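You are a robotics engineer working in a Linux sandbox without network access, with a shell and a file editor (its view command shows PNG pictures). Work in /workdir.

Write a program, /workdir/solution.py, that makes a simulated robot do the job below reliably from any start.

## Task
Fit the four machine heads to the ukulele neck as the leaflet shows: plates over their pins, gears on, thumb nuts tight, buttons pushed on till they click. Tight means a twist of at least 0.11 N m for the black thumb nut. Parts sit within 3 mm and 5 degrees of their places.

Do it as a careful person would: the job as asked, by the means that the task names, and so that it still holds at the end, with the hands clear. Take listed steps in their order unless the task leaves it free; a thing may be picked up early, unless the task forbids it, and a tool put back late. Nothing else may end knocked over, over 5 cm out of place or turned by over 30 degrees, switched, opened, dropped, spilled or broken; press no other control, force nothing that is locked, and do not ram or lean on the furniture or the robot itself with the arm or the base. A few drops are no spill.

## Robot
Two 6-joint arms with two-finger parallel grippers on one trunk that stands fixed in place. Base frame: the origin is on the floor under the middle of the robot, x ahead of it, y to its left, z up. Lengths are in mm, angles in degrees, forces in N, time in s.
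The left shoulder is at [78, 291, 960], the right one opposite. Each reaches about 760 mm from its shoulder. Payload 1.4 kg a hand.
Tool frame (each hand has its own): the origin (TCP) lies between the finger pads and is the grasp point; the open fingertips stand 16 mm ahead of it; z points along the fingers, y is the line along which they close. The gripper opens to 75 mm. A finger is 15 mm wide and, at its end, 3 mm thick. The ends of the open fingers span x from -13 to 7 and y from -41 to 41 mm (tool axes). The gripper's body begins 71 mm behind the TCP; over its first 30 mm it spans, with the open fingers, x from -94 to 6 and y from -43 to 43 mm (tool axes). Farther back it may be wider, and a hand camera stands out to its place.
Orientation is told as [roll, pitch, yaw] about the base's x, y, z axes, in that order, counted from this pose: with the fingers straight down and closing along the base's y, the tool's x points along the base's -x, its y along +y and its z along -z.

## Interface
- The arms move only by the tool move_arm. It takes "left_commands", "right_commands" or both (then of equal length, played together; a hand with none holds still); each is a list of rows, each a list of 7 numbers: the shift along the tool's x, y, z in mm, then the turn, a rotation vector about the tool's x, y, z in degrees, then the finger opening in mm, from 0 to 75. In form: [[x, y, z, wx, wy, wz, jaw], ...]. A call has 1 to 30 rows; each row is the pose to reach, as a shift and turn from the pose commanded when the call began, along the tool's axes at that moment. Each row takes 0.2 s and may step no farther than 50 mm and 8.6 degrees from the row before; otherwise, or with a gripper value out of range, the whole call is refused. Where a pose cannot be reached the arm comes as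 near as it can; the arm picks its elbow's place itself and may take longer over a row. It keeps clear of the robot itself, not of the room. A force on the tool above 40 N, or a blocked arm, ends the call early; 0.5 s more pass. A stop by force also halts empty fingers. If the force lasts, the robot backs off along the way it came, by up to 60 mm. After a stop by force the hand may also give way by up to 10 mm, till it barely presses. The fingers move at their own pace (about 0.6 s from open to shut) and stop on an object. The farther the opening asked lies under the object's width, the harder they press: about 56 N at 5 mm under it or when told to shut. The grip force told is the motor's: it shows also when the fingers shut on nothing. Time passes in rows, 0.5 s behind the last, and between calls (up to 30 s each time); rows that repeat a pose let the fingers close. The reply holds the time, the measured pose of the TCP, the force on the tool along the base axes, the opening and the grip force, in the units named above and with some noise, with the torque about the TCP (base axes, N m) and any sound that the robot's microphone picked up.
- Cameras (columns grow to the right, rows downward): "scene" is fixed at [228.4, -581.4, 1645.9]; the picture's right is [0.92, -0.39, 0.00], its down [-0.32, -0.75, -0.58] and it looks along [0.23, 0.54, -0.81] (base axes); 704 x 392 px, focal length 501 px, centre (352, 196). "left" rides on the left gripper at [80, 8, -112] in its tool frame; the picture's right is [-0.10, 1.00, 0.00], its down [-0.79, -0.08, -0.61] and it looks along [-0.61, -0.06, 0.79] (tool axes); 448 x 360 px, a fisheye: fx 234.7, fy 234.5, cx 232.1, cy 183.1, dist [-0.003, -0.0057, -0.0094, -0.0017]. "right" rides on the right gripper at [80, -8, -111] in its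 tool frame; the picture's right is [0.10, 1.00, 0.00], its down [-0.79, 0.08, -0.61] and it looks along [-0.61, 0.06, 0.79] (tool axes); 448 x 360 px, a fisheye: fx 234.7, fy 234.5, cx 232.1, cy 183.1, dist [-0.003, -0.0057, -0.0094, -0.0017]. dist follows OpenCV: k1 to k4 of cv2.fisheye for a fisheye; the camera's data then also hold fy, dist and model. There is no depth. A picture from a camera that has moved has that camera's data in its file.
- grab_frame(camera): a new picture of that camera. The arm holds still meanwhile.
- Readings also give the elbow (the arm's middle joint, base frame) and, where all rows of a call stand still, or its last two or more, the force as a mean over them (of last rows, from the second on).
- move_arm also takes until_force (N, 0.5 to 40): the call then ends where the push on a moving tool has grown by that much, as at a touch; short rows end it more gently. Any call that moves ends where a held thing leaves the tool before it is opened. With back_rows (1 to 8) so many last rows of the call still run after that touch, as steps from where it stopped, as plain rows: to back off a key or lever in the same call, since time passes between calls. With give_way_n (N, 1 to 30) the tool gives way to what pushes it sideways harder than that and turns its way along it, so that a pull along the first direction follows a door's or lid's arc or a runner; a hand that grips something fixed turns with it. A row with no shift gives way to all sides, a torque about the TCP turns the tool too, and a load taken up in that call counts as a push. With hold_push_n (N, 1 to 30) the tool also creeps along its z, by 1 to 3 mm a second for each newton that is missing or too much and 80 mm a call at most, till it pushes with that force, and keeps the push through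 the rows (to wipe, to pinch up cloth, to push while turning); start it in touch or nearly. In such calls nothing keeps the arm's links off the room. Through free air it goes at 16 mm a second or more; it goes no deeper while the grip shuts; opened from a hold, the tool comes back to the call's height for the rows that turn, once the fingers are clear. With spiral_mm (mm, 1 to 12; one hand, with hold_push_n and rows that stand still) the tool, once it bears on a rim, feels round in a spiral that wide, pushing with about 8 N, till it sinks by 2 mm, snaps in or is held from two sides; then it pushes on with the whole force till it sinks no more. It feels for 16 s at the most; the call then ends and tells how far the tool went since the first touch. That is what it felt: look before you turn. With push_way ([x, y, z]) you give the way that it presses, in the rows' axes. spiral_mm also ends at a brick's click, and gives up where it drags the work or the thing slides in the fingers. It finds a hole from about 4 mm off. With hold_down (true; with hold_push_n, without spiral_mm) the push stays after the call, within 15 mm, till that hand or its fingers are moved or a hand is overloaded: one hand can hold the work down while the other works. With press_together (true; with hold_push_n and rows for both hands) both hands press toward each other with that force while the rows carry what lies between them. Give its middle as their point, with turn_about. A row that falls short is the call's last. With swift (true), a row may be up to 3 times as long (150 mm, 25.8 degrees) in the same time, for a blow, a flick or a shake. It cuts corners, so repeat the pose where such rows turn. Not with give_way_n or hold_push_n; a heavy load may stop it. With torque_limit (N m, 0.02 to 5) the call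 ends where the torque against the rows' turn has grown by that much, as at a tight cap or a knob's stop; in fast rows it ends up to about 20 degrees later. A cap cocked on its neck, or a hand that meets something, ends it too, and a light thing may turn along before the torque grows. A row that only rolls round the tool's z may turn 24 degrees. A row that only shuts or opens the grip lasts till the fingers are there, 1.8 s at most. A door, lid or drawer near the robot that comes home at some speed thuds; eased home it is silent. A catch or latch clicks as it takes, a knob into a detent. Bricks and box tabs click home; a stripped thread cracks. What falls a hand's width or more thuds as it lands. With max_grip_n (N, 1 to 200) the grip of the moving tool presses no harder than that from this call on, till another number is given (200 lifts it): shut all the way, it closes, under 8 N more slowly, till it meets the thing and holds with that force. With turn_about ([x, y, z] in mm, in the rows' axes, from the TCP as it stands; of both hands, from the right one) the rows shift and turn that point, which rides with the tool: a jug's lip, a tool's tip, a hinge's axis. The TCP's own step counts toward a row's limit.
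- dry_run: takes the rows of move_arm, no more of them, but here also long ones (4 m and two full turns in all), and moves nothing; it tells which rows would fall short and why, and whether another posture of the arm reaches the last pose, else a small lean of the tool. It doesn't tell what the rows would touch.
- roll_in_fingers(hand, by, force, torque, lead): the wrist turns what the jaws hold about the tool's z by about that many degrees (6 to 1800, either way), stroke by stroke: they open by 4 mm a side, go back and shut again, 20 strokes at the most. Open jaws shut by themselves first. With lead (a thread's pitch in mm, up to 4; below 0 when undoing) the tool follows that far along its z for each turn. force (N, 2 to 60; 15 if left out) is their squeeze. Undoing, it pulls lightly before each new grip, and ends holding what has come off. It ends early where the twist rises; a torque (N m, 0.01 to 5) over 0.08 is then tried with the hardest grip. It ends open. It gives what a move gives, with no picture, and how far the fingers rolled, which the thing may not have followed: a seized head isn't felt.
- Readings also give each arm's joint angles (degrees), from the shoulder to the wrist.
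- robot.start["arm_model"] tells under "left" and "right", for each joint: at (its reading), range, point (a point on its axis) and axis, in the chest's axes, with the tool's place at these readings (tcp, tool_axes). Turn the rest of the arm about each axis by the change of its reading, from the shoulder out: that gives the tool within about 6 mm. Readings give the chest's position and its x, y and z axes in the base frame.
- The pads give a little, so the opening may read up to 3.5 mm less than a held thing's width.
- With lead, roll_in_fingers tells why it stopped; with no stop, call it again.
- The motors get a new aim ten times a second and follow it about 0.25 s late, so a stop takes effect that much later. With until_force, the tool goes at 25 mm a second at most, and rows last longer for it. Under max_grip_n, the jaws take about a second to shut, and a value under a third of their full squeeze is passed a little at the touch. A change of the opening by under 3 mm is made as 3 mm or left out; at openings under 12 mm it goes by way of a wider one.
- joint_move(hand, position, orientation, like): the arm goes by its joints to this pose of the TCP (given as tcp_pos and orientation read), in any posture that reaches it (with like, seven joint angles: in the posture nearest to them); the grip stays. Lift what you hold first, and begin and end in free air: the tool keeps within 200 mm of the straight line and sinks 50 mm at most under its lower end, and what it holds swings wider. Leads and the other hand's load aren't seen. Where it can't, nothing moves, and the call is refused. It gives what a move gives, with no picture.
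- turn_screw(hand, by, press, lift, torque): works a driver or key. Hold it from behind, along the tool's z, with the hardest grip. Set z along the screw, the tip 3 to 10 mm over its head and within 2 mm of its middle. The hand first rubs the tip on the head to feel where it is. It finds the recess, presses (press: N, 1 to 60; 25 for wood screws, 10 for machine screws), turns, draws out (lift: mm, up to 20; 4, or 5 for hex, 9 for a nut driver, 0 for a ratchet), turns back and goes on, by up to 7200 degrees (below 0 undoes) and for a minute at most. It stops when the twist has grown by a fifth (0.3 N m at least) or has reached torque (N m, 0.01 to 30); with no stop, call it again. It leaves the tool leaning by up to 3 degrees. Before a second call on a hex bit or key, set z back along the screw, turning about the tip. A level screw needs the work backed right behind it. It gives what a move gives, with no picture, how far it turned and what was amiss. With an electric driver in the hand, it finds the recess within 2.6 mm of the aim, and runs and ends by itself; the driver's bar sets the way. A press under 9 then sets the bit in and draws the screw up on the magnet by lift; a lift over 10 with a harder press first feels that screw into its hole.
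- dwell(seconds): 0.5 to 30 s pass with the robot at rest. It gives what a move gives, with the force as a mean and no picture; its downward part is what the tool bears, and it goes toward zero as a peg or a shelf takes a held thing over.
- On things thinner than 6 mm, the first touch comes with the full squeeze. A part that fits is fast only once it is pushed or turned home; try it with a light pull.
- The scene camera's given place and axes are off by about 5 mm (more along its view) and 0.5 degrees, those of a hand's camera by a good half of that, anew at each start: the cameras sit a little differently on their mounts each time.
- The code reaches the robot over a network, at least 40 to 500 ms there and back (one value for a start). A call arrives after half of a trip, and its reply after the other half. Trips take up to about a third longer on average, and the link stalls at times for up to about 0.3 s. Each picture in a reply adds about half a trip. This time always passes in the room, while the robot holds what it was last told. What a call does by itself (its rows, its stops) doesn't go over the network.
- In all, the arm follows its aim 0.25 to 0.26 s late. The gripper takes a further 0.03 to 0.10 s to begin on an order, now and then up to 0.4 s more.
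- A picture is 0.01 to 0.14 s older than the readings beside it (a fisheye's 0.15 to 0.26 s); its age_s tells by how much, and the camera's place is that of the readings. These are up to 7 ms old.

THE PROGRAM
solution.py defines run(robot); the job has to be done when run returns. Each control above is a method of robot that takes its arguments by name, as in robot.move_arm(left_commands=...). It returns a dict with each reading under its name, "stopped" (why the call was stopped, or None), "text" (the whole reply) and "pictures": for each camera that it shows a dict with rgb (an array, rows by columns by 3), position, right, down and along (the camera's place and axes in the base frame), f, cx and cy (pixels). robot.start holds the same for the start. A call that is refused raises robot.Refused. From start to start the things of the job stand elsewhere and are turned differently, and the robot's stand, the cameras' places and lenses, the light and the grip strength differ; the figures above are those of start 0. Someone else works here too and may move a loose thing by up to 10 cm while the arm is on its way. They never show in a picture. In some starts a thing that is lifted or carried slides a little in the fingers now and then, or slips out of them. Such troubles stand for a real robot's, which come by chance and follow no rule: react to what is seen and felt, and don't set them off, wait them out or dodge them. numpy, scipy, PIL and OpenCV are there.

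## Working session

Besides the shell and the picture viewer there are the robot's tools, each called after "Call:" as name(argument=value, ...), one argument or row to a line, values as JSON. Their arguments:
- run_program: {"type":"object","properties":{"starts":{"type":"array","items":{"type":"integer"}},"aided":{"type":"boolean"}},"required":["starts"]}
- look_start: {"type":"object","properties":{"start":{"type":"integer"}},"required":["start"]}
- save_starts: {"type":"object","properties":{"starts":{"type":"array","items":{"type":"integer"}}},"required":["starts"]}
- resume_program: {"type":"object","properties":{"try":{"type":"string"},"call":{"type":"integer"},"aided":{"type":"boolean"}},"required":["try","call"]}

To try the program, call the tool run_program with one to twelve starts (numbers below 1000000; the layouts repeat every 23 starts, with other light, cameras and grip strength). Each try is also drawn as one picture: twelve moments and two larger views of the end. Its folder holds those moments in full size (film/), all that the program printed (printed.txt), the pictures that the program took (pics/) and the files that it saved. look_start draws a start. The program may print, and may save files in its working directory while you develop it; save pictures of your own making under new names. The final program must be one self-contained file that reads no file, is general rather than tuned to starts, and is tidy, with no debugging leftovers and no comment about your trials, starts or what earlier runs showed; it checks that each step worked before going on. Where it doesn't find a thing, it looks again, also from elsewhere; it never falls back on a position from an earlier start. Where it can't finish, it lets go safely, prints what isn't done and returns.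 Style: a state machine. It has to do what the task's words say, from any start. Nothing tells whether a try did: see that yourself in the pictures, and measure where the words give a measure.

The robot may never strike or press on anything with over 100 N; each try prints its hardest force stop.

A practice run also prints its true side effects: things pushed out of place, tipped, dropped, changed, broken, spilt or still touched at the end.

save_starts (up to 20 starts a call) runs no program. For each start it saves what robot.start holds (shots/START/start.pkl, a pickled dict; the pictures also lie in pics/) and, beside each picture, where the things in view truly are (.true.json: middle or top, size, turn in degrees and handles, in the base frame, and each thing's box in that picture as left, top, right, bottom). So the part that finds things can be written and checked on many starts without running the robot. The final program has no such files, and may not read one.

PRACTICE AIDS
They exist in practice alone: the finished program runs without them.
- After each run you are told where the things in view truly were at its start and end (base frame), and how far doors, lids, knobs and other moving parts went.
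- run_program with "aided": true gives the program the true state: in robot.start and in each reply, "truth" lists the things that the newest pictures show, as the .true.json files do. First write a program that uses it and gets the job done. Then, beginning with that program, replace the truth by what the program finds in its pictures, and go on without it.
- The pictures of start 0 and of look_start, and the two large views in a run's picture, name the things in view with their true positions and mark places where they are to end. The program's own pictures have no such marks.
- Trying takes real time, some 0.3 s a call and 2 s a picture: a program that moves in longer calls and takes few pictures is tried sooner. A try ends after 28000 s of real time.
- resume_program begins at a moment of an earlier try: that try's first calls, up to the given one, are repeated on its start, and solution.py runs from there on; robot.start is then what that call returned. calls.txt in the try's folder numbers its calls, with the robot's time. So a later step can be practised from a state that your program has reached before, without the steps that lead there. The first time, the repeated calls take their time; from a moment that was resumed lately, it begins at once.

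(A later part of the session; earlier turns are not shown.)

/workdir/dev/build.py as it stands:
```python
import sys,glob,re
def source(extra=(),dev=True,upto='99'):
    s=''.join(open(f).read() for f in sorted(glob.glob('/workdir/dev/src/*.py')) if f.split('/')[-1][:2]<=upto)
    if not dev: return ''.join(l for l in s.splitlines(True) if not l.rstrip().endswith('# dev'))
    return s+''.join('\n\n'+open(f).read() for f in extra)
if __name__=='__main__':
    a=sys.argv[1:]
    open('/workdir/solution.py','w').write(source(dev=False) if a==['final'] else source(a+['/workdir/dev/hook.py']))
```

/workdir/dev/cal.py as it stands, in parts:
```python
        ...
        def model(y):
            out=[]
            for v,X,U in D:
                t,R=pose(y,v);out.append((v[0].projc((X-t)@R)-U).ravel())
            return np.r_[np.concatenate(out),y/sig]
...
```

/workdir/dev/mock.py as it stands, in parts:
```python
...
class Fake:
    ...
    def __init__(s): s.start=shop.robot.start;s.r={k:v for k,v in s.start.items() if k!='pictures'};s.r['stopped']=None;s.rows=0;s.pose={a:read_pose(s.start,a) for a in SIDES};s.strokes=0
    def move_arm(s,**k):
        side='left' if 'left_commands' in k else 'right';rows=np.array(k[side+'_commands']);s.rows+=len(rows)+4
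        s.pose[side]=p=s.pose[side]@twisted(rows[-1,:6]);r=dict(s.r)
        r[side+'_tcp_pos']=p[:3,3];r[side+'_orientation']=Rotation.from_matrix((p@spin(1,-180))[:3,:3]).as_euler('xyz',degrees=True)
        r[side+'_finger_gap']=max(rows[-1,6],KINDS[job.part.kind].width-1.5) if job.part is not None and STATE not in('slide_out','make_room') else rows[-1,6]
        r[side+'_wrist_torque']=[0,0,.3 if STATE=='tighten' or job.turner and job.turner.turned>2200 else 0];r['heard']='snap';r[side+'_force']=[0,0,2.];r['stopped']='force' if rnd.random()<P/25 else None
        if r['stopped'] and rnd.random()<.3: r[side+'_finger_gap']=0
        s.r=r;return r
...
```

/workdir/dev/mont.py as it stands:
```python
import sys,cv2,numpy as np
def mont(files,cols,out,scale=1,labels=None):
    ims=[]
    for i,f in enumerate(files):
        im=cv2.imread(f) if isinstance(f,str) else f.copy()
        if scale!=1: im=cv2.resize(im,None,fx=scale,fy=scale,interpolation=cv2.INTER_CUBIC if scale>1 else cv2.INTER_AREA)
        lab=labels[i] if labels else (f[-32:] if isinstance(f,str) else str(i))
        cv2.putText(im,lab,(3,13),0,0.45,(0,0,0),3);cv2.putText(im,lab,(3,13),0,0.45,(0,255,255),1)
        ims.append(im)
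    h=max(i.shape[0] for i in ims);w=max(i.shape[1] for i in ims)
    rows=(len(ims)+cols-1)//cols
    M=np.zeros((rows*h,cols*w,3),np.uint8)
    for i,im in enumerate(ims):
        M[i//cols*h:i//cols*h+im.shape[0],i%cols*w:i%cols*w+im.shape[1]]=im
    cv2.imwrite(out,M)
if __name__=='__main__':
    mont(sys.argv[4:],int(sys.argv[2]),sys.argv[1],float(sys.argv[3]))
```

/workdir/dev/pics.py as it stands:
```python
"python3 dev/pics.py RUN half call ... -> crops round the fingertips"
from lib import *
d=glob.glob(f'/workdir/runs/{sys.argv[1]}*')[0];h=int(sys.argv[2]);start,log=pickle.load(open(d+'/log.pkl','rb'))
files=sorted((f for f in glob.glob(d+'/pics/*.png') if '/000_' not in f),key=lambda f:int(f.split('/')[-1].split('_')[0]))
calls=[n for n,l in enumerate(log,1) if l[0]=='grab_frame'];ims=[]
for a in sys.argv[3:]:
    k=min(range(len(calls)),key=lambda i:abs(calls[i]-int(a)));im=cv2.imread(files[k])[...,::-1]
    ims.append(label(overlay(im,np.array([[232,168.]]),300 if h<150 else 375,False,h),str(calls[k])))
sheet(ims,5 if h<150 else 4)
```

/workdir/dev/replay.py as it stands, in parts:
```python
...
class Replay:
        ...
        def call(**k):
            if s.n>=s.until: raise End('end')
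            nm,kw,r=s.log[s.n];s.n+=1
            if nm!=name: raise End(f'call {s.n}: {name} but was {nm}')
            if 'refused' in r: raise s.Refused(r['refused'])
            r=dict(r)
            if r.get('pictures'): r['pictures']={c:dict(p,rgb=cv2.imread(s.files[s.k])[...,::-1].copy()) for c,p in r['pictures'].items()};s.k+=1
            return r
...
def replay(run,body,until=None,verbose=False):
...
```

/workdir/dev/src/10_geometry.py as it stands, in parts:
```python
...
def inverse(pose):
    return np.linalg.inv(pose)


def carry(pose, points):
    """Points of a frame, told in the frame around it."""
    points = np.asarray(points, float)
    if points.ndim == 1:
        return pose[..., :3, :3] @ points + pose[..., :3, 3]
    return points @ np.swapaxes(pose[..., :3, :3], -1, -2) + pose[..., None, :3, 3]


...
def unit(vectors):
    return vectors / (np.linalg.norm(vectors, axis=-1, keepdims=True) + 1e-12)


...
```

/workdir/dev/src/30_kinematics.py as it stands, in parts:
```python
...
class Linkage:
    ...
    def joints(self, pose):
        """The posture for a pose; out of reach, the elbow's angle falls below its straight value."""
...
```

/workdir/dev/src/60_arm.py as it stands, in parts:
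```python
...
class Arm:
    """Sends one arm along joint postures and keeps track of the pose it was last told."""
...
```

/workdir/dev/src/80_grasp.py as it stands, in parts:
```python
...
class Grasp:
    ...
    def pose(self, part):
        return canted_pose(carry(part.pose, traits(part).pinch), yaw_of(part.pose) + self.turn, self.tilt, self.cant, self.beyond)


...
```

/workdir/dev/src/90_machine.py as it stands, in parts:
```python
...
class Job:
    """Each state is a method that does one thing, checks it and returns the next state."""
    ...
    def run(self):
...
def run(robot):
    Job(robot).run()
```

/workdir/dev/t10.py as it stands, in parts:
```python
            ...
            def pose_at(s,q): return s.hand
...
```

Call:
run_program(
  starts=[67,90,65,61],
  aided=true,
)

```text
start 67: the program ran to its end; ended at 836 s after 239 calls; force stops 2, the hardest at 41 N; side effects: none; picture: runs/038_start67/film.png
truly, at the start (base frame, mm): machine head middle [412.0, -129.0, 746.0], turned -84.0 degrees; brass gear middle [595.0, -116.0, 744.0], turned 84.0 degrees; machine head middle [436.0, -210.0, 746.0], turned -99.0 degrees; brass gear middle [551.0, 82.0, 744.0], turned 9.0 degrees; machine head middle [458.0, -282.0, 746.0], turned -101.0 degrees; brass gear middle [434.0, -1.0, 744.0], turned -155.0 degrees; machine head middle [421.0, -351.0, 746.0], turned -101.0 degrees; brass gear middle [326.0, -198.0, 744.0], turned 170.0 degrees; black thumb nut middle [495.0, -117.0, 745.0], turned 31.0 degrees; tuning button middle [456.0, 161.0, 744.0], turned -48.0 degrees; black thumb nut middle [498.0, -184.0, 745.0], turned 40.0 degrees; tuning button middle [446.0, -65.0, 744.0], turned -128.0 degrees;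 black thumb nut middle [651.0, 137.0, 745.0], turned -46.0 degrees; tuning button middle [387.0, -16.0, 744.0], turned -80.0 degrees; black thumb nut middle [433.0, 55.0, 745.0], turned -2.0 degrees; tuning button middle [335.0, -105.0, 744.0], turned -77.0 degrees
truly, at the end (base frame, mm): machine head middle [412.0, -129.0, 746.0], turned -84.0 degrees; brass gear middle [334.0, -16.0, 744.0], turned 109.0 degrees; machine head middle [436.0, -210.0, 746.0], turned -99.0 degrees; brass gear middle [551.0, 82.0, 744.0], turned 9.0 degrees; machine head middle [458.0, -282.0, 746.0], turned -101.0 degrees; brass gear middle [434.0, -1.0, 744.0], turned -155.0 degrees; machine head middle [421.0, -351.0, 746.0], turned -101.0 degrees; brass gear middle [326.0, -198.0, 744.0], turned 170.0 degrees; black thumb nut middle [373.0, -69.0, 745.0], turned 55.0 degrees; tuning button middle [456.0, 161.0, 744.0], turned -48.0 degrees; black thumb nut middle [498.0, -184.0, 745.0], turned 40.0 degrees; tuning button middle [446.0, -65.0, 744.0], turned -128.0 degrees; black thumb nut middle [651.0, 137.0, 745.0], turned -46.0 degrees; tuning button middle [387.0, -16.0, 744.0], turned -80.0 degrees; black thumb nut middle [433.0, 55.0, 745.0], turned -2.0 degrees; tuning button middle [335.0, -105.0, 744.0], turned -77.0 degrees
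pick: the right arm ended early: stopped in row 7 (right hand): the force on the tool passed its limit at 41 N (the readings are from after the stop); the commanded pose is now the measured one
pick: the right arm ended early: stopped in row 8 (right hand): the force on the tool passed its limit at 41 N (the readings are from after the stop); the commanded pose is now the measured one
Not done: machine head plate 1, machine head plate 2, machine head plate 3, machine head plate 4, brass gear 1, brass gear 2, brass gear 3, brass gear 4, thumb nut 1, thumb nut 2, thumb nut 3, thumb nut 4, tuning button 1, tuning button 2, tuning button 3, tuning button 4
cpu 213

start 90: the program ran to its end; ended at 852 s after 235 calls; force stops 3, the hardest at 42 N; side effects: none; picture: runs/038_start90/film.png
truly, at the start (base frame, mm): machine head middle [412.0, -129.0, 746.0], turned -84.0 degrees; machine head middle [436.0, -210.0, 746.0], turned -99.0 degrees; brass gear middle [551.0, 82.0, 744.0], turned 9.0 degrees; machine head middle [458.0, -282.0, 746.0], turned -101.0 degrees; brass gear middle [434.0, -1.0, 744.0], turned -155.0 degrees; machine head middle [421.0, -351.0, 746.0], turned -101.0 degrees; brass gear middle [326.0, -198.0, 744.0], turned 170.0 degrees; black thumb nut middle [495.0, -117.0, 745.0], turned 31.0 degrees; tuning button middle [456.0, 161.0, 744.0], turned -48.0 degrees; black thumb nut middle [498.0, -184.0, 745.0], turned 40.0 degrees; tuning button middle [446.0, -65.0, 744.0], turned -128.0 degrees; black thumb nut middle [651.0, 137.0, 745.0], turned -46.0 degrees; tuning button middle [387.0, -16.0, 744.0], turned -80.0 degrees; black thumb nut middle [433.0, 55.0, 745.0], turned -2.0 degrees; tuning button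 middle [335.0, -105.0, 744.0], turned -77.0 degrees; lamp jewel middle [402.0, 230.0, 751.0], turned -90.0 degrees
truly, at the end (base frame, mm): machine head middle [412.0, -129.0, 746.0], turned -84.0 degrees; brass gear middle [374.0, -69.0, 744.0], turned 105.0 degrees; machine head middle [436.0, -210.0, 746.0], turned -99.0 degrees; brass gear middle [551.0, 82.0, 744.0], turned 9.0 degrees; machine head middle [458.0, -282.0, 746.0], turned -101.0 degrees; brass gear middle [434.0, -1.0, 744.0], turned -155.0 degrees; machine head middle [421.0, -351.0, 746.0], turned -101.0 degrees; brass gear middle [326.0, -198.0, 744.0], turned 170.0 degrees; black thumb nut middle [502.0, -124.0, 745.0], turned 12.0 degrees; tuning button middle [456.0, 161.0, 744.0], turned -48.0 degrees; black thumb nut middle [498.0, -184.0, 745.0], turned 40.0 degrees; tuning button middle [446.0, -65.0, 744.0], turned -128.0 degrees; black thumb nut middle [651.0, 137.0, 745.0], turned -46.0 degrees; tuning button middle [387.0, -16.0, 744.0], turned -80.0 degrees; black thumb nut middle [433.0, 55.0, 745.0], turned -2.0 degrees; tuning button middle [335.0, -105.0, 744.0], turned -77.0 degrees
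pick: the right arm ended early: stopped in row 10 (right hand): the force on the tool passed its limit at 41 N (the readings are from after the stop); the commanded pose is now the measured one
pick: the right arm ended early: stopped in row 9 (right hand): the force on the tool passed its limit at 40 N (the readings are from after the stop); the commanded pose is now the measured one
pick: the fingers did not close on the thumb nut
pick: the fingers came down on top of something
pick: the right arm ended early: stopped in row 7 (right hand): the force on the tool passed its limit at 42 N (the readings are from after the stop); the commanded pose is now the measured one
Not done: machine head plate 1, machine head plate 2, machine head plate 3, machine head plate 4, brass gear 1, brass gear 2, brass gear 3, brass gear 4, thumb nut 1, thumb nut 2, thumb nut 3, thumb nut 4, tuning button 1, tuning button 2, tuning button 3, tuning button 4
cpu 329

start 65: the program ran to its end; ended at 492 s after 128 calls; force stops 0; side effects: none; picture: runs/038_start65/film.png
truly, at the start (base frame, mm): machine head middle [323.0, -178.0, 746.0], turned -82.0 degrees; brass gear middle [412.0, 90.0, 744.0], turned -113.0 degrees; machine head middle [323.0, -253.0, 746.0], turned -98.0 degrees; brass gear middle [214.0, -155.0, 744.0], turned -109.0 degrees; machine head middle [276.0, -319.0, 746.0], turned -95.0 degrees; brass gear middle [513.0, -129.0, 744.0], turned -168.0 degrees; machine head middle [333.0, -395.0, 746.0], turned -84.0 degrees; brass gear middle [348.0, -41.0, 744.0], turned -107.0 degrees; black thumb nut middle [341.0, 26.0, 745.0], turned -152.0 degrees; tuning button middle [355.0, 80.0, 744.0], turned -70.0 degrees; black thumb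 nut middle [305.0, 108.0, 745.0], turned -61.0 degrees; tuning button middle [276.0, 23.0, 744.0], turned -108.0 degrees; black thumb nut middle [372.0, -113.0, 745.0], turned 151.0 degrees; tuning button middle [271.0, -33.0, 744.0], turned -85.0 degrees; black thumb nut middle [516.0, 94.0, 745.0], turned 51.0 degrees; tuning button middle [268.0, -97.0, 744.0], turned -68.0 degrees
truly, at the end (base frame, mm): machine head middle [323.0, -178.0, 746.0], turned -82.0 degrees; brass gear middle [412.0, 90.0, 744.0], turned -113.0 degrees; machine head middle [323.0, -253.0, 746.0], turned -98.0 degrees; brass gear middle [214.0, -155.0, 744.0], turned -109.0 degrees; machine head middle [276.0, -319.0, 746.0], turned -95.0 degrees; brass gear middle [513.0, -129.0, 744.0], turned -168.0 degrees; machine head middle [333.0, -395.0, 746.0], turned -84.0 degrees; brass gear middle [348.0, -41.0, 744.0], turned -107.0 degrees; black thumb nut middle [341.0, 26.0, 745.0], turned -152.0 degrees; tuning button middle [355.0, 80.0, 744.0], turned -70.0 degrees; black thumb nut middle [305.0, 108.0, 745.0], turned -61.0 degrees; tuning button middle [276.0, 23.0, 744.0], turned -108.0 degrees; black thumb nut middle [372.0, -113.0, 745.0], turned 151.0 degrees; tuning button middle [271.0, -33.0, 744.0], turned -85.0 degrees; black thumb nut middle [516.0, 94.0, 745.0], turned 51.0 degrees; tuning button middle [268.0, -97.0, 744.0], turned -68.0 degrees
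Not done: machine head plate 1, machine head plate 2, machine head plate 3, machine head plate 4, brass gear 1, brass gear 2, brass gear 3, brass gear 4, thumb nut 1, thumb nut 2, thumb nut 3, thumb nut 4, tuning button 1, tuning button 2, tuning button 3, tuning button 4
cpu 112

start 61: the program ran to its end; ended at 277 s after 84 calls; force stops 0; side effects: none; picture: runs/038_start61/film.png
truly, at the start (base frame, mm): machine head middle [444.0, -112.0, 746.0], turned -99.0 degrees; brass gear middle [614.0, -181.0, 744.0], turned 113.0 degrees; machine head middle [441.0, -184.0, 746.0], turned -99.0 degrees; brass gear middle [488.0, 88.0, 744.0], turned -100.0 degrees; machine head middle [363.0, -220.0, 746.0], turned -89.0 degrees; brass gear middle [572.0, 114.0, 744.0], turned 41.0 degrees; machine head middle [440.0, -283.0, 746.0], turned -114.0 degrees; brass gear middle [588.0, 53.0, 744.0], turned 138.0 degrees; black thumb nut middle [661.0, 196.0, 745.0], turned 64.0 degrees; tuning button middle [356.0, 122.0, 744.0], turned -95.0 degrees; black thumb nut middle [343.0, 176.0, 745.0], turned -153.0 degrees; tuning button middle [455.0, 134.0, 744.0], turned -99.0 degrees; black thumb nut middle [440.0, 182.0, 745.0], turned 63.0 degrees; tuning button middle [429.0, -21.0, 744.0], turned -82.0 degrees; black thumb nut middle [476.0, -7.0, 745.0], turned 65.0 degrees; tuning button middle [431.0, 36.0, 744.0], turned -82.0 degrees
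truly, at the end (base frame, mm): machine head middle [444.0, -112.0, 746.0], turned -99.0 degrees; brass gear middle [335.0, -6.0, 744.0], turned 139.0 degrees; machine head middle [441.0, -184.0, 746.0], turned -99.0 degrees; brass gear middle [488.0, 88.0, 744.0], turned -100.0 degrees; machine head middle [363.0, -220.0, 746.0], turned -89.0 degrees; brass gear middle [572.0, 114.0, 744.0], turned 41.0 degrees; machine head middle [440.0, -283.0, 746.0], turned -114.0 degrees; brass gear middle [613.0, 97.0, 744.0], turned 140.0 degrees; black thumb nut middle [661.0, 196.0, 745.0], turned 64.0 degrees; tuning button middle [356.0, 122.0, 744.0], turned -95.0 degrees; black thumb nut middle [343.0, 176.0, 745.0], turned -153.0 degrees; tuning button middle [455.0, 134.0, 744.0], turned -99.0 degrees; black thumb nut middle [440.0, 182.0, 745.0], turned 63.0 degrees; tuning button middle [429.0, -21.0, 744.0], turned -82.0 degrees; black thumb nut middle [476.0, -7.0, 745.0], turned 65.0 degrees; tuning button middle [431.0, 36.0, 744.0], turned -82.0 degrees
Not done: machine head plate 1, machine head plate 2, machine head plate 3, machine head plate 4, brass gear 1, brass gear 2, brass gear 3, brass gear 4, thumb nut 1, thumb nut 2, thumb nut 3, thumb nut 4, tuning button 1, tuning button 2, tuning button 3, tuning button 4
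cpu 119
```

```bash
cd /workdir; for r in 67 90 65; do echo == $r; grep "PLAN\|TROUBLE\|FOUND\|SLIDE\|RAKE\|excess\|rise\|touch\|pick off\|confirm\|slid\|poke\|gap" runs/038_start$r/notes.txt | cut -c1-135; done
```

```text
== 67
[73 t=241] FOUND ('gear', 0.88, 543.0, 85.0) ('gear', 0.76, 591.0, -114.0) ('gear', 0.64, 428.0, 1.0)
[86 t=282] FOUND ('gear', 0.9, 545.0, 84.0) ('gear', 0.78, 591.0, -115.0) ('gear', 0.58, 430.0, 0.0)
[105 t=343] FOUND ('gear', 0.88, 544.0, 84.0) ('gear', 0.85, 428.0, 0.0) ('gear', 0.64, 591.0, -115.0) ('gear', 0.6, 321.0, -199.0)
[124 t=409] FOUND ('gear', 0.88, 545.0, 84.0) ('gear', 0.76, 321.0, -200.0) ('gear', 0.72, 429.0, 0.0) ('gear', 0.63, 591.0, -115.0)
[124 t=409] PLAN nut aside [ 489.87 -115.57  746.32] right 30.0 45.0 False 22.64 7.99 [324.   -12.   741.32] 0 0
[125 t=438] rise 30
[127 t=444] confirm nut 1.0 0.82 [ 0.1   0.07  0.    0.    0.   -0.  ] True
[129 t=448] confirm nut 1.0 0.86 [ 0.14  0.07  0.    0.    0.   -0.  ] True
[132 t=454] TROUBLE the right arm ended early: stopped in row 7 (right hand): the force on the tool passed its limit at 41 N (the readi
[134 t=459] PLAN nut aside [ 489.08 -116.42  747.06] right 30.0 45.0 False 29.31 14.66 [324.   -12.   742.06] 0 0
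[134 t=459] rise 30
[136 t=465] confirm nut 1.0 0.77 [0.07 0.21 0.   0.   0.   0.  ] True
[138 t=469] confirm nut 0.98 0.78 [ 0.18  0.07  0.    0.    0.   -0.  ] True
[141 t=475] TROUBLE the right arm ended early: stopped in row 8 (right hand): the force on the tool passed its limit at 41 N (the readi
[157 t=518] FOUND ('nut', 0.92, 495.0, -182.0) ('nut', 0.79, 491.0, -115.0)
[157 t=518] PLAN nut aside [ 491.27 -115.18  746.91] left 202.5 -18.0 False 14.01 14.01 nip 10.0 3.0
[158 t=552] rise 30
[161 t=563] confirm nut 0.91 0.84 [0.1  0.02 0.   0.   0.   0.  ] True
[166 t=576] touch -0.55
[167 t=580] pick off [-1.45  2.6  -0.37 -0.32  0.18  0.08]
[168 t=582] gap 15.7 55.6
[175 t=598] SLIDE [ 590.59 -115.06  746.31] 20.44 [ 12.94 -48.3    0.  ] [4.45 4.45 0.  ]
[175 t=598] STATE slide_out
[177 t=627] rise 30
[196 t=681] FOUND ('gear', 0.78, 590.0, -114.0)
[196 t=681] SLIDE [ 590.44 -113.99  745.68] 29.49 [ 12.94 -48.3    0.  ] [4.45 4.45 0.  ]
[196 t=681] STATE slide_out
[196 t=681] rise 40
[203 t=724] poke [4.06 3.38 6.44] [4.45 4.45 0.  ] [-0.5 -0.6  3.6]
[204 t=727] slid [ 12.58 -48.68   0.  ] [ 12.94 -48.3    0.  ] [3.1 0.6 3.7]
[207 t=731] PLAN gear aside [ 603.01 -162.67  746.03] right 0.0 20.0 False 31.05 16.14 [327.   -15.   742.03] 0 0
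[223 t=780] FOUND ('gear', 0.66, 602.0, -159.0)
[223 t=780] PLAN gear aside [ 602.36 -158.56  746.07] right 0.0 20.0 False 16.26 16.26 nip 0.0 1.5
[229 t=808] touch -0.99
[230 t=812] pick off [-0.13 -0.11  0.85  0.05 -0.15 -0.08]
[231 t=814] gap 22.9 55.9
== 90
[58 t=165] PLAN nut aside [ 489.18 -116.25  740.66] right 30.0 45.0 False 22.45 7.8 [324.   -12.   735.66] 0 0
[58 t=165] rise 30
[61 t=203] confirm nut 0.88 0.67 [0.01 0.02 0.   0.   0.   0.  ] True
[63 t=207] confirm nut 0.93 0.76 [0.09 0.14 0.   0.   0.   0.  ] True
[66 t=214] TROUBLE the right arm ended early: stopped in row 10 (right hand): the force on the tool passed its limit at 41 N (the readi
[68 t=219] PLAN nut aside [ 488.67 -116.34  743.6 ] right 30.0 45.0 False 29.11 14.46 [324.  -12.  738.6] 0 0
[68 t=219] rise 30
[70 t=227] confirm nut 0.82 0.64 [ 0.19  0.14  0.    0.    0.   -0.  ] True
[72 t=231] confirm nut 0.89 0.68 [ 0.24  0.19  0.    0.    0.   -0.  ] True
[75 t=238] TROUBLE the right arm ended early: stopped in row 9 (right hand): the force on the tool passed its limit at 40 N (the readin
[91 t=283] FOUND ('nut', 0.95, 494.0, -183.0) ('nut', 0.81, 490.0, -114.0)
[91 t=283] PLAN nut aside [ 490.29 -114.37  744.  ] left 202.5 -8.0 False 13.9 13.9 nip 10.0 4.5
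[92 t=317] rise 30
[100 t=340] touch -1.08
[101 t=344] pick off [ 2.23 -0.39  0.09 -0.1   0.   -0.02]
[102 t=346] gap 0.0 43.2
[102 t=346] TROUBLE the fingers did not close on the thumb nut
[121 t=404] FOUND ('nut', 0.98, 494.0, -184.0) ('nut', 0.93, 497.0, -123.0)
[121 t=404] SLIDE [ 589.51 -116.41  745.88] 22.65 [ 12.94 -48.3    0.  ] [4.45 4.45 0.  ]
[121 t=404] STATE slide_out
[121 t=404] rise 30
[141 t=483] FOUND ('gear', 0.79, 591.0, -115.0)
[141 t=483] SLIDE [ 590.96 -115.29  745.64] 27.76 [ 12.94 -48.3    0.  ] [4.45 4.45 0.  ]
[141 t=483] STATE slide_out
[141 t=483] rise 30
[148 t=526] poke [4.93 2.94 6.64] [4.45 4.45 0.  ] [1.3 1.2 3.7]
[149 t=529] slid [ 12.37 -48.74  -0.  ] [ 12.94 -48.3    0.  ] [-1.6  1.6  2.8]
[152 t=533] confirm gear 0.88 0.57 [ 0.03 -0.05  0.    0.    0.    0.  ] True
[152 t=533] PLAN gear aside [ 601.4  -160.53  746.01] right 0.0 20.0 False 31.3 16.52 [324.   -12.   742.01] 0 0
[169 t=588] FOUND ('gear', 0.77, 603.0, -161.0)
[169 t=588] PLAN gear aside [ 602.88 -161.37  746.19] right 7.5 22.0 False 16.47 16.47 nip 0.0 0.0
[174 t=617] touch 0.05
[175 t=621] pick off [-0.99  1.57 -1.45 -0.11  0.02 -0.13]
[176 t=623] gap 22.3 55.2
[183 t=641] PLAN nut aside [ 496.61 -123.22  747.19] left 202.5 -26.0 False 25.89 25.89 nip 10.0 3.0
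[184 t=674] rise 30
[189 t=688] confirm nut 0.96 0.89 [ 0.04  0.03  0.    0.    0.   -0.  ] True
[192 t=698] TROUBLE the fingers came down on top of something
[210 t=751] FOUND ('nut', 1.0, 494.0, -185.0) ('nut', 0.92, 497.0, -124.0)
[210 t=751] PLAN nut aside [ 497.07 -123.88  746.74] right 22.5 50.0 False 28.83 28.83 nip 0.0 -3.0
[210 t=751] rise 30
[213 t=790] confirm nut 1.0 0.74 [0.07 0.01 0.   0.   0.   0.  ] True
[215 t=795] confirm nut 0.95 0.8 [ 0.19  0.14  0.    0.    0.   -0.  ] True
[218 t=801] TROUBLE the right arm ended early: stopped in row 7 (right hand): the force on the tool passed its limit at 42 N (the readi
[234 t=844] FOUND ('nut', 1.0, 494.0, -184.0) ('nut', 0.87, 497.0, -123.0)
== 65
[72 t=267] FOUND ('gear', 0.68, 345.0, -40.0) ('gear', 0.62, 510.0, -129.0)
[88 t=323] FOUND ('gear', 0.67, 345.0, -41.0) ('gear', 0.55, 510.0, -128.0)
[107 t=392] FOUND ('gear', 0.95, 410.0, 92.0) ('gear', 0.8, 212.0, -155.0)
[127 t=465] FOUND ('gear', 0.86, 410.0, 92.0) ('gear', 0.66, 345.0, -41.0) ('gear', 0.64, 211.0, -154.0)
```

```bash
cd /workdir && cat > dev/t35.py <<'E'
"python3 dev/t35.py RUN side call... : hand pose in the neck frame, contact line"
from replay import *
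side=sys.argv[2];calls=list(map(int,sys.argv[3:]))
import lib
keep={}
_send=Arm.send
def send(s,*a,**k):
    out=_send(s,*a,**k);n=s.robot.n if hasattr(s.robot,'n') else None
    keep[len([1 for _ in range(1)]) and next(i for i,l in enumerate(s.robot.log,1) if l[2].get('t')==s.reply['t'] and l[0]=='move_arm')]=(inverse(SH[0].neck.pose)@s.pose if SH and SH[0].neck else None,s.force,s.torque,s.gap,inverse(SH[0].neck.pose)@s.model.pose_at(s.linkage.joints(s.linkage.pose(np.array(a[0][-1])))) if SH and SH[0].neck else None)
    return out
Arm.send=send;SH=[]
def go(r):
    j=Job(r);SH.append(j.shop);j.run()
r,T=replay(sys.argv[1],go,max(calls)+1)
for n in calls:
    if n not in keep: continue
    P,F,Tq,gap,G=keep[n];print(n,'tcp',P[:3,3].round(1),'aim',G[:3,3].round(1),'F',F,'T',Tq,'gap',gap)
    if np.linalg.norm(F)>6:
        r0=np.cross(F,Tq)/(F@F)*1000;print('   line',(P[:3,3]+r0).round(),unit(F).round(2))
    for y in (-1,1): print('   tips',*[carry(P,(x,y*(gap/2+1.5),z)).round(1) for x,z in ((6.7,17.6),(-4,17.6),(-13.5,7),(-25.4,-10),(-62,-35))])
pickle.dump(keep,open('/tmp/keep.pkl','wb'))
E
time SOL=038_start67 python3 dev/t35.py 038_start67 right 126 128 130 132 137 139 141; python3 dev/pics.py 038_start67 110 127 129 131 140
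```

```text
pick: the right arm ended early: stopped in row 7 (right hand): the force on the tool passed its limit at 41 N (the readings are from after the stop); the commanded pose is now the measured one
pick: the right arm ended early: stopped in row 8 (right hand): the force on the tool passed its limit at 41 N (the readings are from after the stop); the commanded pose is now the measured one
replay: end 142
126 tcp [-56.9 -79.7  34.9] aim [-56.9 -79.7  34.4] F [-0.1  1.  -0.6] T [ 0.   -0.02  0.01] gap 32.2
   tips [-41.4 -91.1  17.8] [-34.9 -87.4  25.3] [-35.6 -87.8  39.6] [-38.8 -89.6  60. ] [-31.8 -85.5 103.6]
   tips [-58.9 -60.6  17.7] [-52.4 -56.8  25.3] [-53.1 -57.2  39.5] [-56.3 -59.   59.9] [-49.3 -55.  103.5]
128 tcp [-56.4 -80.    9.4] aim [-56.9 -79.7   4.4] F [-1.6 -0.9  2.6] T [-0.03 -0.03 -0.07] gap 32.2
   tips [-40.9 -91.4  -7.7] [-34.4 -87.6  -0.1] [-35.1 -88.   14.1] [-38.3 -89.9  34.5] [-31.3 -85.9  78.1]
   tips [-58.5 -60.8  -7.7] [-51.9 -57.1  -0.1] [-52.6 -57.5  14.1] [-55.8 -59.4  34.5] [-48.8 -55.4  78.1]
130 tcp [-56.6 -80.4   8.5] aim [-58.1 -81.4 -17.7] F [-14.8  -5.7  19.3] T [-0.24 -0.31 -0.25] gap 32.2
   line [-45. -94.  14.] [-0.59 -0.23  0.77]
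   tips [-40.8 -91.6  -8.5] [-34.4 -87.9  -0.8] [-35.3 -88.5  13.4] [-38.8 -90.5  33.7] [-32.5 -87.   77.5]
   tips [-58.3 -61.1  -8.5] [-51.9 -57.4  -0.8] [-52.8 -58.   13.4] [-56.3 -60.   33.8] [-50.  -56.4  77.5]
132 tcp [-56.9 -79.6   9.2] aim [-71.8 -87.5 -46.7] F [-2.2 -0.6  2.8] T [-0.05 -0.02 -0.03] gap 32.2
   tips [-41.  -90.8  -7.8] [-34.6 -87.2   0. ] [-35.7 -87.8  14.2] [-39.3 -89.9  34.5] [-33.2 -86.5  78.3]
   tips [-58.5 -60.2  -7.7] [-52.1 -56.6   0.1] [-53.1 -57.2  14.2] [-56.7 -59.3  34.6] [-50.6 -55.9  78.3]
137 tcp [-56.6 -81.2   8.9] aim [-58.1 -81.4   4.4] F [-0.8 -0.5  2.2] T [-0.01 -0.01  0.  ] gap 32.2
   tips [-41.1 -92.6  -8.2] [-34.6 -88.9  -0.6] [-35.3 -89.3  13.6] [-38.5 -91.2  34. ] [-31.6 -87.4  77.6]
   tips [-58.6 -62.   -8.2] [-52.  -58.3  -0.6] [-52.8 -58.8  13.7] [-56.  -60.7  34.1] [-49.1 -56.8  77.7]
139 tcp [-56.8 -80.8   8.4] aim [-58.2 -81.5 -17.8] F [-14.8  -6.2  17.9] T [-0.18 -0.29 -0.28] gap 32.2
   line [-45. -94.  14.] [-0.62 -0.26  0.74]
   tips [-41.1 -92.1  -8.7] [-34.6 -88.5  -0.9] [-35.6 -89.   13.2] [-39.  -91.   33.6] [-32.7 -87.5  77.3]
   tips [-58.4 -61.5  -8.6] [-52.  -57.9  -0.9] [-52.9 -58.4  13.3] [-56.4 -60.4  33.6] [-50.  -56.8  77.4]
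141 tcp [-57.  -81.    8.4] aim [-71.8 -87.4 -46.7] F [-1.6  0.   2.2] T [-0.03  0.01  0.  ] gap 32.2
   tips [-41.3 -92.4  -8.6] [-34.9 -88.8  -0.9] [-35.8 -89.3  13.3] [-39.3 -91.3  33.6] [-32.9 -87.8  77.4]
   tips [-58.6 -61.7  -8.6] [-52.1 -58.1  -0.8] [-53.1 -58.6  13.4] [-56.6 -60.7  33.7] [-50.2 -57.2  77.4]
real	1m56.182s
user	1m49.784s
sys	0m4.573s
```

View /workdir/out/m.png

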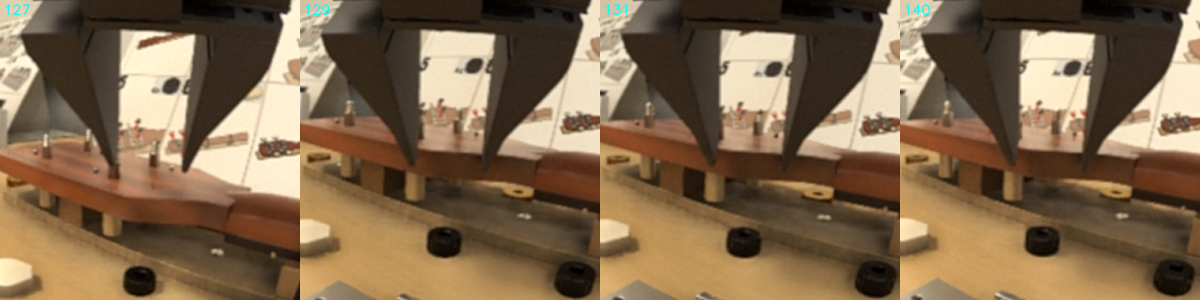

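```bash
cd /workdir && (SOL=037_start44 python3 dev/t35.py 037_start44 right 86 88 89 805 806 825 827 846 848 869 870 892 894 > /tmp/a44.txt 2>&1 &) ; SOL=038_start90 python3 dev/t35.py 038_start90 left 96 98 100 101 188 190 192 214 216 218 2>&1 | tail -42
```

```text
pick: the right arm ended early: stopped in row 10 (right hand): the force on the tool passed its limit at 41 N (the readings are from after the stop); the commanded pose is now the measured one
pick: the right arm ended early: stopped in row 9 (right hand): the force on the tool passed its limit at 40 N (the readings are from after the stop); the commanded pose is now the measured one
pick: the fingers did not close on the thumb nut
pick: the fingers came down on top of something
pick: the right arm ended early: stopped in row 7 (right hand): the force on the tool passed its limit at 42 N (the readings are from after the stop); the commanded pose is now the measured one
replay: end 219
96 tcp [-53.6 -73.6   4.9] aim [-56.1 -74.9   6.4] F [ 0.7 -1.3 -0.3] T [ 0.02 -0.03 -0.02] gap 27.6
   tips [-49.7 -58.9 -14. ] [-59.4 -63.1 -15.5] [-70.1 -65.7  -6.5] [-84.2 -68.6   8.5] [-122.3  -80.4   27.8]
   tips [-38.4 -86.8  -8.7] [-48.1 -91.  -10.2] [-58.8 -93.6  -1.2] [-72.9 -96.5  13.8] [-111.  -108.3   33.1]
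98 tcp [-54.3 -73.5 -12.4] aim [-56.6 -73.3 -15.4] F [-1.  -0.5 -0.6] T [ 0.   -0.01  0.  ] gap 27.6
   tips [-50.4 -58.9 -31.4] [-60.1 -63.2 -32.9] [-70.8 -65.7 -23.9] [-85.  -68.5  -9.1] [-123.3  -80.2   10.1]
   tips [-39.  -86.8 -25.8] [-48.7 -91.  -27.3] [-59.5 -93.6 -18.4] [-73.7 -96.4  -3.5] [-111.9 -108.1   15.7]
100 tcp [-55.1 -73.2 -30.6] aim [-65.5 -66.8 -46.5] F [ 0.9 -1.6  2.5] T [0.04 0.04 0.  ] gap 27.6
   tips [-51.3 -58.4 -49.5] [-61.  -62.7 -51. ] [-71.7 -65.3 -41.9] [-85.8 -68.3 -27. ] [-123.9  -80.2   -7.7]
   tips [-39.9 -86.3 -44.2] [-49.6 -90.6 -45.7] [-60.3 -93.2 -36.7] [-74.4 -96.2 -21.7] [-112.5 -108.1   -2.5]
101 tcp [-54.6 -72.2 -28.7] aim [-56.6 -73.5 -29. ] F [ 1.5 -0.6  0.2] T [ 0.    0.03 -0.01] gap 27.6
   tips [-50.7 -57.5 -47.6] [-60.4 -61.7 -49.1] [-71.1 -64.4 -40. ] [-85.2 -67.2 -25.1] [-123.4  -79.    -5.7]
   tips [-39.4 -85.4 -42.2] [-49.1 -89.7 -43.7] [-59.8 -92.3 -34.7] [-73.9 -95.1 -19.7] [-112.  -106.9   -0.4]
188 tcp [-48.1 -82.7  15.8] aim [-52.1 -82.5   5.7] F [-0.5 -0.6  2.6] T [0.04 0.03 0.02] gap 28.1
   tips [-40.2 -65.4   0.5] [-48.6 -69.9  -4.3] [-61.3 -74.1   0.7] [-78.9 -79.5  10.3] [-119.9  -95.3   15.8]
   tips [-28.5 -93.7   6.2] [-36.9 -98.2   1.5] [ -49.6 -102.4    6.5] [ -67.2 -107.7   16.1] [-108.2 -123.6   21.6]
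190 tcp [-48.2 -83.2  14.9] aim [-52.  -83.3 -16.3] F [-3.7 -0.4  6.9] T [0.15 0.02 0.11] gap 28.2
   line [-51. -60.  15.] [-0.47 -0.05  0.88]
   tips [-39.8 -65.6   0.2] [-48. -70.  -5.] [-60.8 -74.3  -0.5] [-78.8 -79.9   8.2] [-119.9  -96.1   11.9]
   tips [-28.2 -94.    5.9] [-36.4 -98.4   0.7] [ -49.2 -102.7    5.2] [ -67.2 -108.3   13.9] [-108.3 -124.5   17.6]
192 tcp [-48.6 -83.8  14. ] aim [-60.6 -77.7 -49. ] F [-5.7  1.9 12. ] T [0.27 0.02 0.16] gap 28.2
   line [-48. -61.  10.] [-0.42  0.14  0.89]
   tips [-39.9 -65.9  -0.3] [-48.  -70.3  -5.7] [-60.8 -74.8  -1.7] [-79.  -80.6   6.5] [-120.1  -97.     8.8]
   tips [-28.3 -94.3   5.5] [-36.3 -98.7   0. ] [ -49.2 -103.2    4.1] [ -67.4 -109.    12.2] [-108.5 -125.4   14.5]
214 tcp [-53.5 -87.5   5. ] aim [-53.6 -88.1   3.4] F [-1.   0.1  0.5] T [-0.01  0.01  0.03] gap 27.6
   tips [-39.2 -98.1 -11.5] [-32.8 -95.5  -3.3] [-34.7 -96.3  10.8] [-39.7 -98.4  30.8] [-35.8 -96.9  74.9]
   tips [-50.8 -69.8 -11.4] [-44.4 -67.2  -3.2] [-46.3 -68.   10.9] [-51.3 -70.1  30.9] [-47.3 -68.6  75. ]
216 tcp [-53.4 -87.8   2.3] aim [-54.6 -89.  -18.6] F [-16.1  -8.1  17.7] T [ 0.35 -0.09  0.24] gap 27.5
   line [-54. -72.   9.] [-0.64 -0.32  0.7 ]
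   tips [-38.6 -97.9 -14. ] [-32.5 -95.5  -5.6] [-34.7 -96.6   8.4] [-40.1 -99.1  28.3] [-37.2 -98.4  72.5]
   tips [-50.4 -69.8 -13.7] [-44.3 -67.4  -5.3] [-46.5 -68.4   8.7] [-52.  -71.   28.6] [-49.  -70.3  72.8]
218 tcp [-53.3 -88.2   2.4] aim [-68.7 -94.2 -49.1] F [0.2 0.5 0.5] T [ 0.02 -0.04  0.02] gap 27.6
   tips [-38.4 -98.  -14.1] [-32.3 -95.6  -5.6] [-34.5 -97.    8.4] [-40.  -99.9  28.2] [ -37.1 -100.    72.4]
   tips [-50.5 -69.9 -13.2] [-44.4 -67.5  -4.8] [-46.6 -68.9   9.2] [-52.1 -71.8  29. ] [-49.2 -71.9  73.3]
```

```bash
cd /workdir && sleep 200; grep -v "^pick\|^approach" /tmp/a44.txt | cut -c1-150
```

```text
Not done: thumb nut 4, tuning button 1, tuning button 2, tuning button 3, tuning button 4
86 tcp [-56.2 -80.8 -10.2] aim [-58.  -77.5 -15.8] F [-0.5  1.2 -0.5] T [-0.04  0.   -0.03] gap 28.4
   tips [-49.8 -64.2 -27.1] [-58.8 -68.7 -30.6] [-70.8 -72.4 -24. ] [-87.3 -76.9 -12.2] [-127.7  -91.5   -1.3]
   tips [-37.9 -92.8 -21.4] [-47.  -97.2 -25. ] [ -59.  -100.9  -18.3] [ -75.5 -105.4   -6.5] [-115.9 -120.     4.4]
88 tcp [-58.7 -77.4 -29.2] aim [-67.8 -69.4 -47.4] F [ 0.3 -0.7  2.3] T [0.06 0.01 0.02] gap 28.4
   tips [-52.3 -60.8 -46. ] [-61.4 -65.2 -49.6] [-73.4 -68.9 -42.9] [-89.9 -73.4 -31.2] [-130.3  -88.   -20.3]
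   tips [-40.5 -89.3 -40.5] [-49.6 -93.8 -44. ] [-61.6 -97.5 -37.4] [ -78.1 -102.   -25.7] [-118.5 -116.6  -14.8]
89 tcp [-57.6 -78.3 -25.1] aim [-58.8 -75.7 -28.7] F [-0.4  0.7 -0.3] T [ 0.01 -0.04 -0.03] gap 28.4
   tips [-51.2 -61.7 -42. ] [-60.2 -66.2 -45.5] [-72.3 -69.9 -38.9] [-88.8 -74.4 -27.1] [-129.1  -89.   -16.2]
   tips [-39.3 -90.2 -36.3] [-48.4 -94.7 -39.8] [-60.4 -98.4 -33.2] [ -76.9 -102.9  -21.4] [-117.3 -117.5  -10.5]
806 tcp [-51.7 -88.3  13.5] aim [-67.  -92.4 -46.2] F [-18.2 -14.8  29.8] T [-0.18 -0.26 -0.26] gap 28.4
   line [-44. -95.  15.] [-0.48 -0.39  0.79]
   tips [-33.8 -87.   -3.2] [-30.2 -81.6   5.3] [-30.9 -84.3  19.2] [-33.2 -90.4  38.9] [-30.1 -89.7  83.2]
   tips [-61.  -71.4  -1.6] [-57.4 -66.    6.9] [-58.1 -68.7  20.9] [-60.4 -74.8  40.6] [-57.3 -74.1  84.8]
825 tcp [-51.1 -87.9  14.8] aim [-55.9 -86.7 -18.7] F [-13.  -10.   19.7] T [-0.19 -0.16 -0.18] gap 27.0
   line [-44. -97.  15.] [-0.51 -0.39  0.77]
   tips [-33.3 -86.3  -1.4] [-30.  -80.9   7.2] [-31.1 -83.6  21.2] [-34.  -89.5  40.9] [-32.2 -88.5  85.1]
   tips [-59.3 -71.4  -0.7] [-56.  -66.    7.9] [-57.1 -68.6  21.9] [-60.  -74.6  41.6] [-58.2 -73.6  85.8]
827 tcp [-54.5 -86.8  14.7] aim [-67.3 -92.4 -47. ] F [ 0.  -0.2  0.1] T [-0.01  0.    0.02] gap 27.8
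   tips [-36.8 -84.1  -1.8] [-33.4 -79.1   7.1] [-34.2 -82.6  20.8] [-36.5 -89.9  40.1] [-33.9 -91.6  84.4]
   tips [-63.8 -69.4   0.4] [-60.4 -64.4   9.3] [-61.2 -68.   23. ] [-63.5 -75.2  42.4] [-60.9 -76.9  86.6]
846 tcp [-58.5 -80.1   5.5] aim [-59.3 -80.9 -16.9] F [-15.1  -5.9  17.5] T [ 0.31 -0.16  0.18] gap 27.5
   line [-55. -66.  13.] [-0.63 -0.25  0.73]
   tips [-50.1 -92.  -13.8] [-42.8 -93.4  -6.1] [-44.1 -96.    7.8] [-48.5 -99.7  27.7] [ -41.8 -107.7   70.8]
   tips [-50.3 -62.   -8.3] [-43.  -63.4  -0.6] [-44.3 -66.   13.4] [-48.6 -69.7  33.3] [-42.  -77.7  76.4]
848 tcp [-59.4 -79.7   5.8] aim [-72.9 -86.3 -46.2] F [-1.9 -1.1  4.2] T [ 0.06 -0.03  0.09] gap 27.8
   tips [-50.8 -91.7 -13.6] [-43.5 -93.   -5.9] [-44.9 -95.7   8.1] [-49.4 -99.4  28. ] [ -43.  -107.4   71.1]
   tips [-51.1 -61.4  -7.9] [-43.8 -62.8  -0.2] [-45.2 -65.4  13.7] [-49.7 -69.2  33.6] [-43.3 -77.2  76.8]
870 tcp [-77.  -42.   13.7] aim [-66.6 -70.8 -49.1] F [-15.5  10.5  17.4] T [-0.08 -0.19  0.  ] gap 27.3
   line [-72. -44.  19.] [-0.61  0.41  0.68]
   tips [-69.8 -21.7   2.8] [-77.8 -25.7  -3.2] [-90.2 -31.7   0.2] [-107.6  -40.3    7.6] [-147.3  -59.9    7.8]
   tips [-56.4 -48.9   3. ] [-64.4 -52.8  -3. ] [-76.8 -58.9   0.4] [-94.2 -67.5   7.8] [-133.9  -87.1    8. ]
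892 tcp [-50.9 -88.   15.1] aim [-55.2 -85.4 -18.8] F [-14.5 -10.4  19.6] T [-0.16 -0.15 -0.18] gap 27.3
   line [-44. -96.  16.] [-0.55 -0.39  0.74]
   tips [-33.  -86.5  -1.1] [-29.7 -81.1   7.4] [-30.8 -83.8  21.4] [-33.7 -89.7  41.1] [-31.8 -88.7  85.4]
   tips [-59.3 -71.4  -0.4] [-55.9 -66.    8.2] [-57.  -68.6  22.1] [-59.9 -74.5  41.8] [-58.1 -73.5  86.1]
894 tcp [-53.  -86.4  16. ] aim [-66.4 -91.2 -47. ] F [-0.4  0.2 -1. ] T [-0.04  0.    0.  ] gap 27.8
   tips [-35.3 -83.8  -0.5] [-31.8 -78.9   8.3] [-32.6 -82.4  22.1] [-34.9 -89.5  41.4] [-32.2 -91.2  85.6]
   tips [-62.1 -68.9   1.7] [-58.6 -64.   10.5] [-59.4 -67.5  24.3] [-61.8 -74.6  43.6] [-59.  -76.3  87.9]
```

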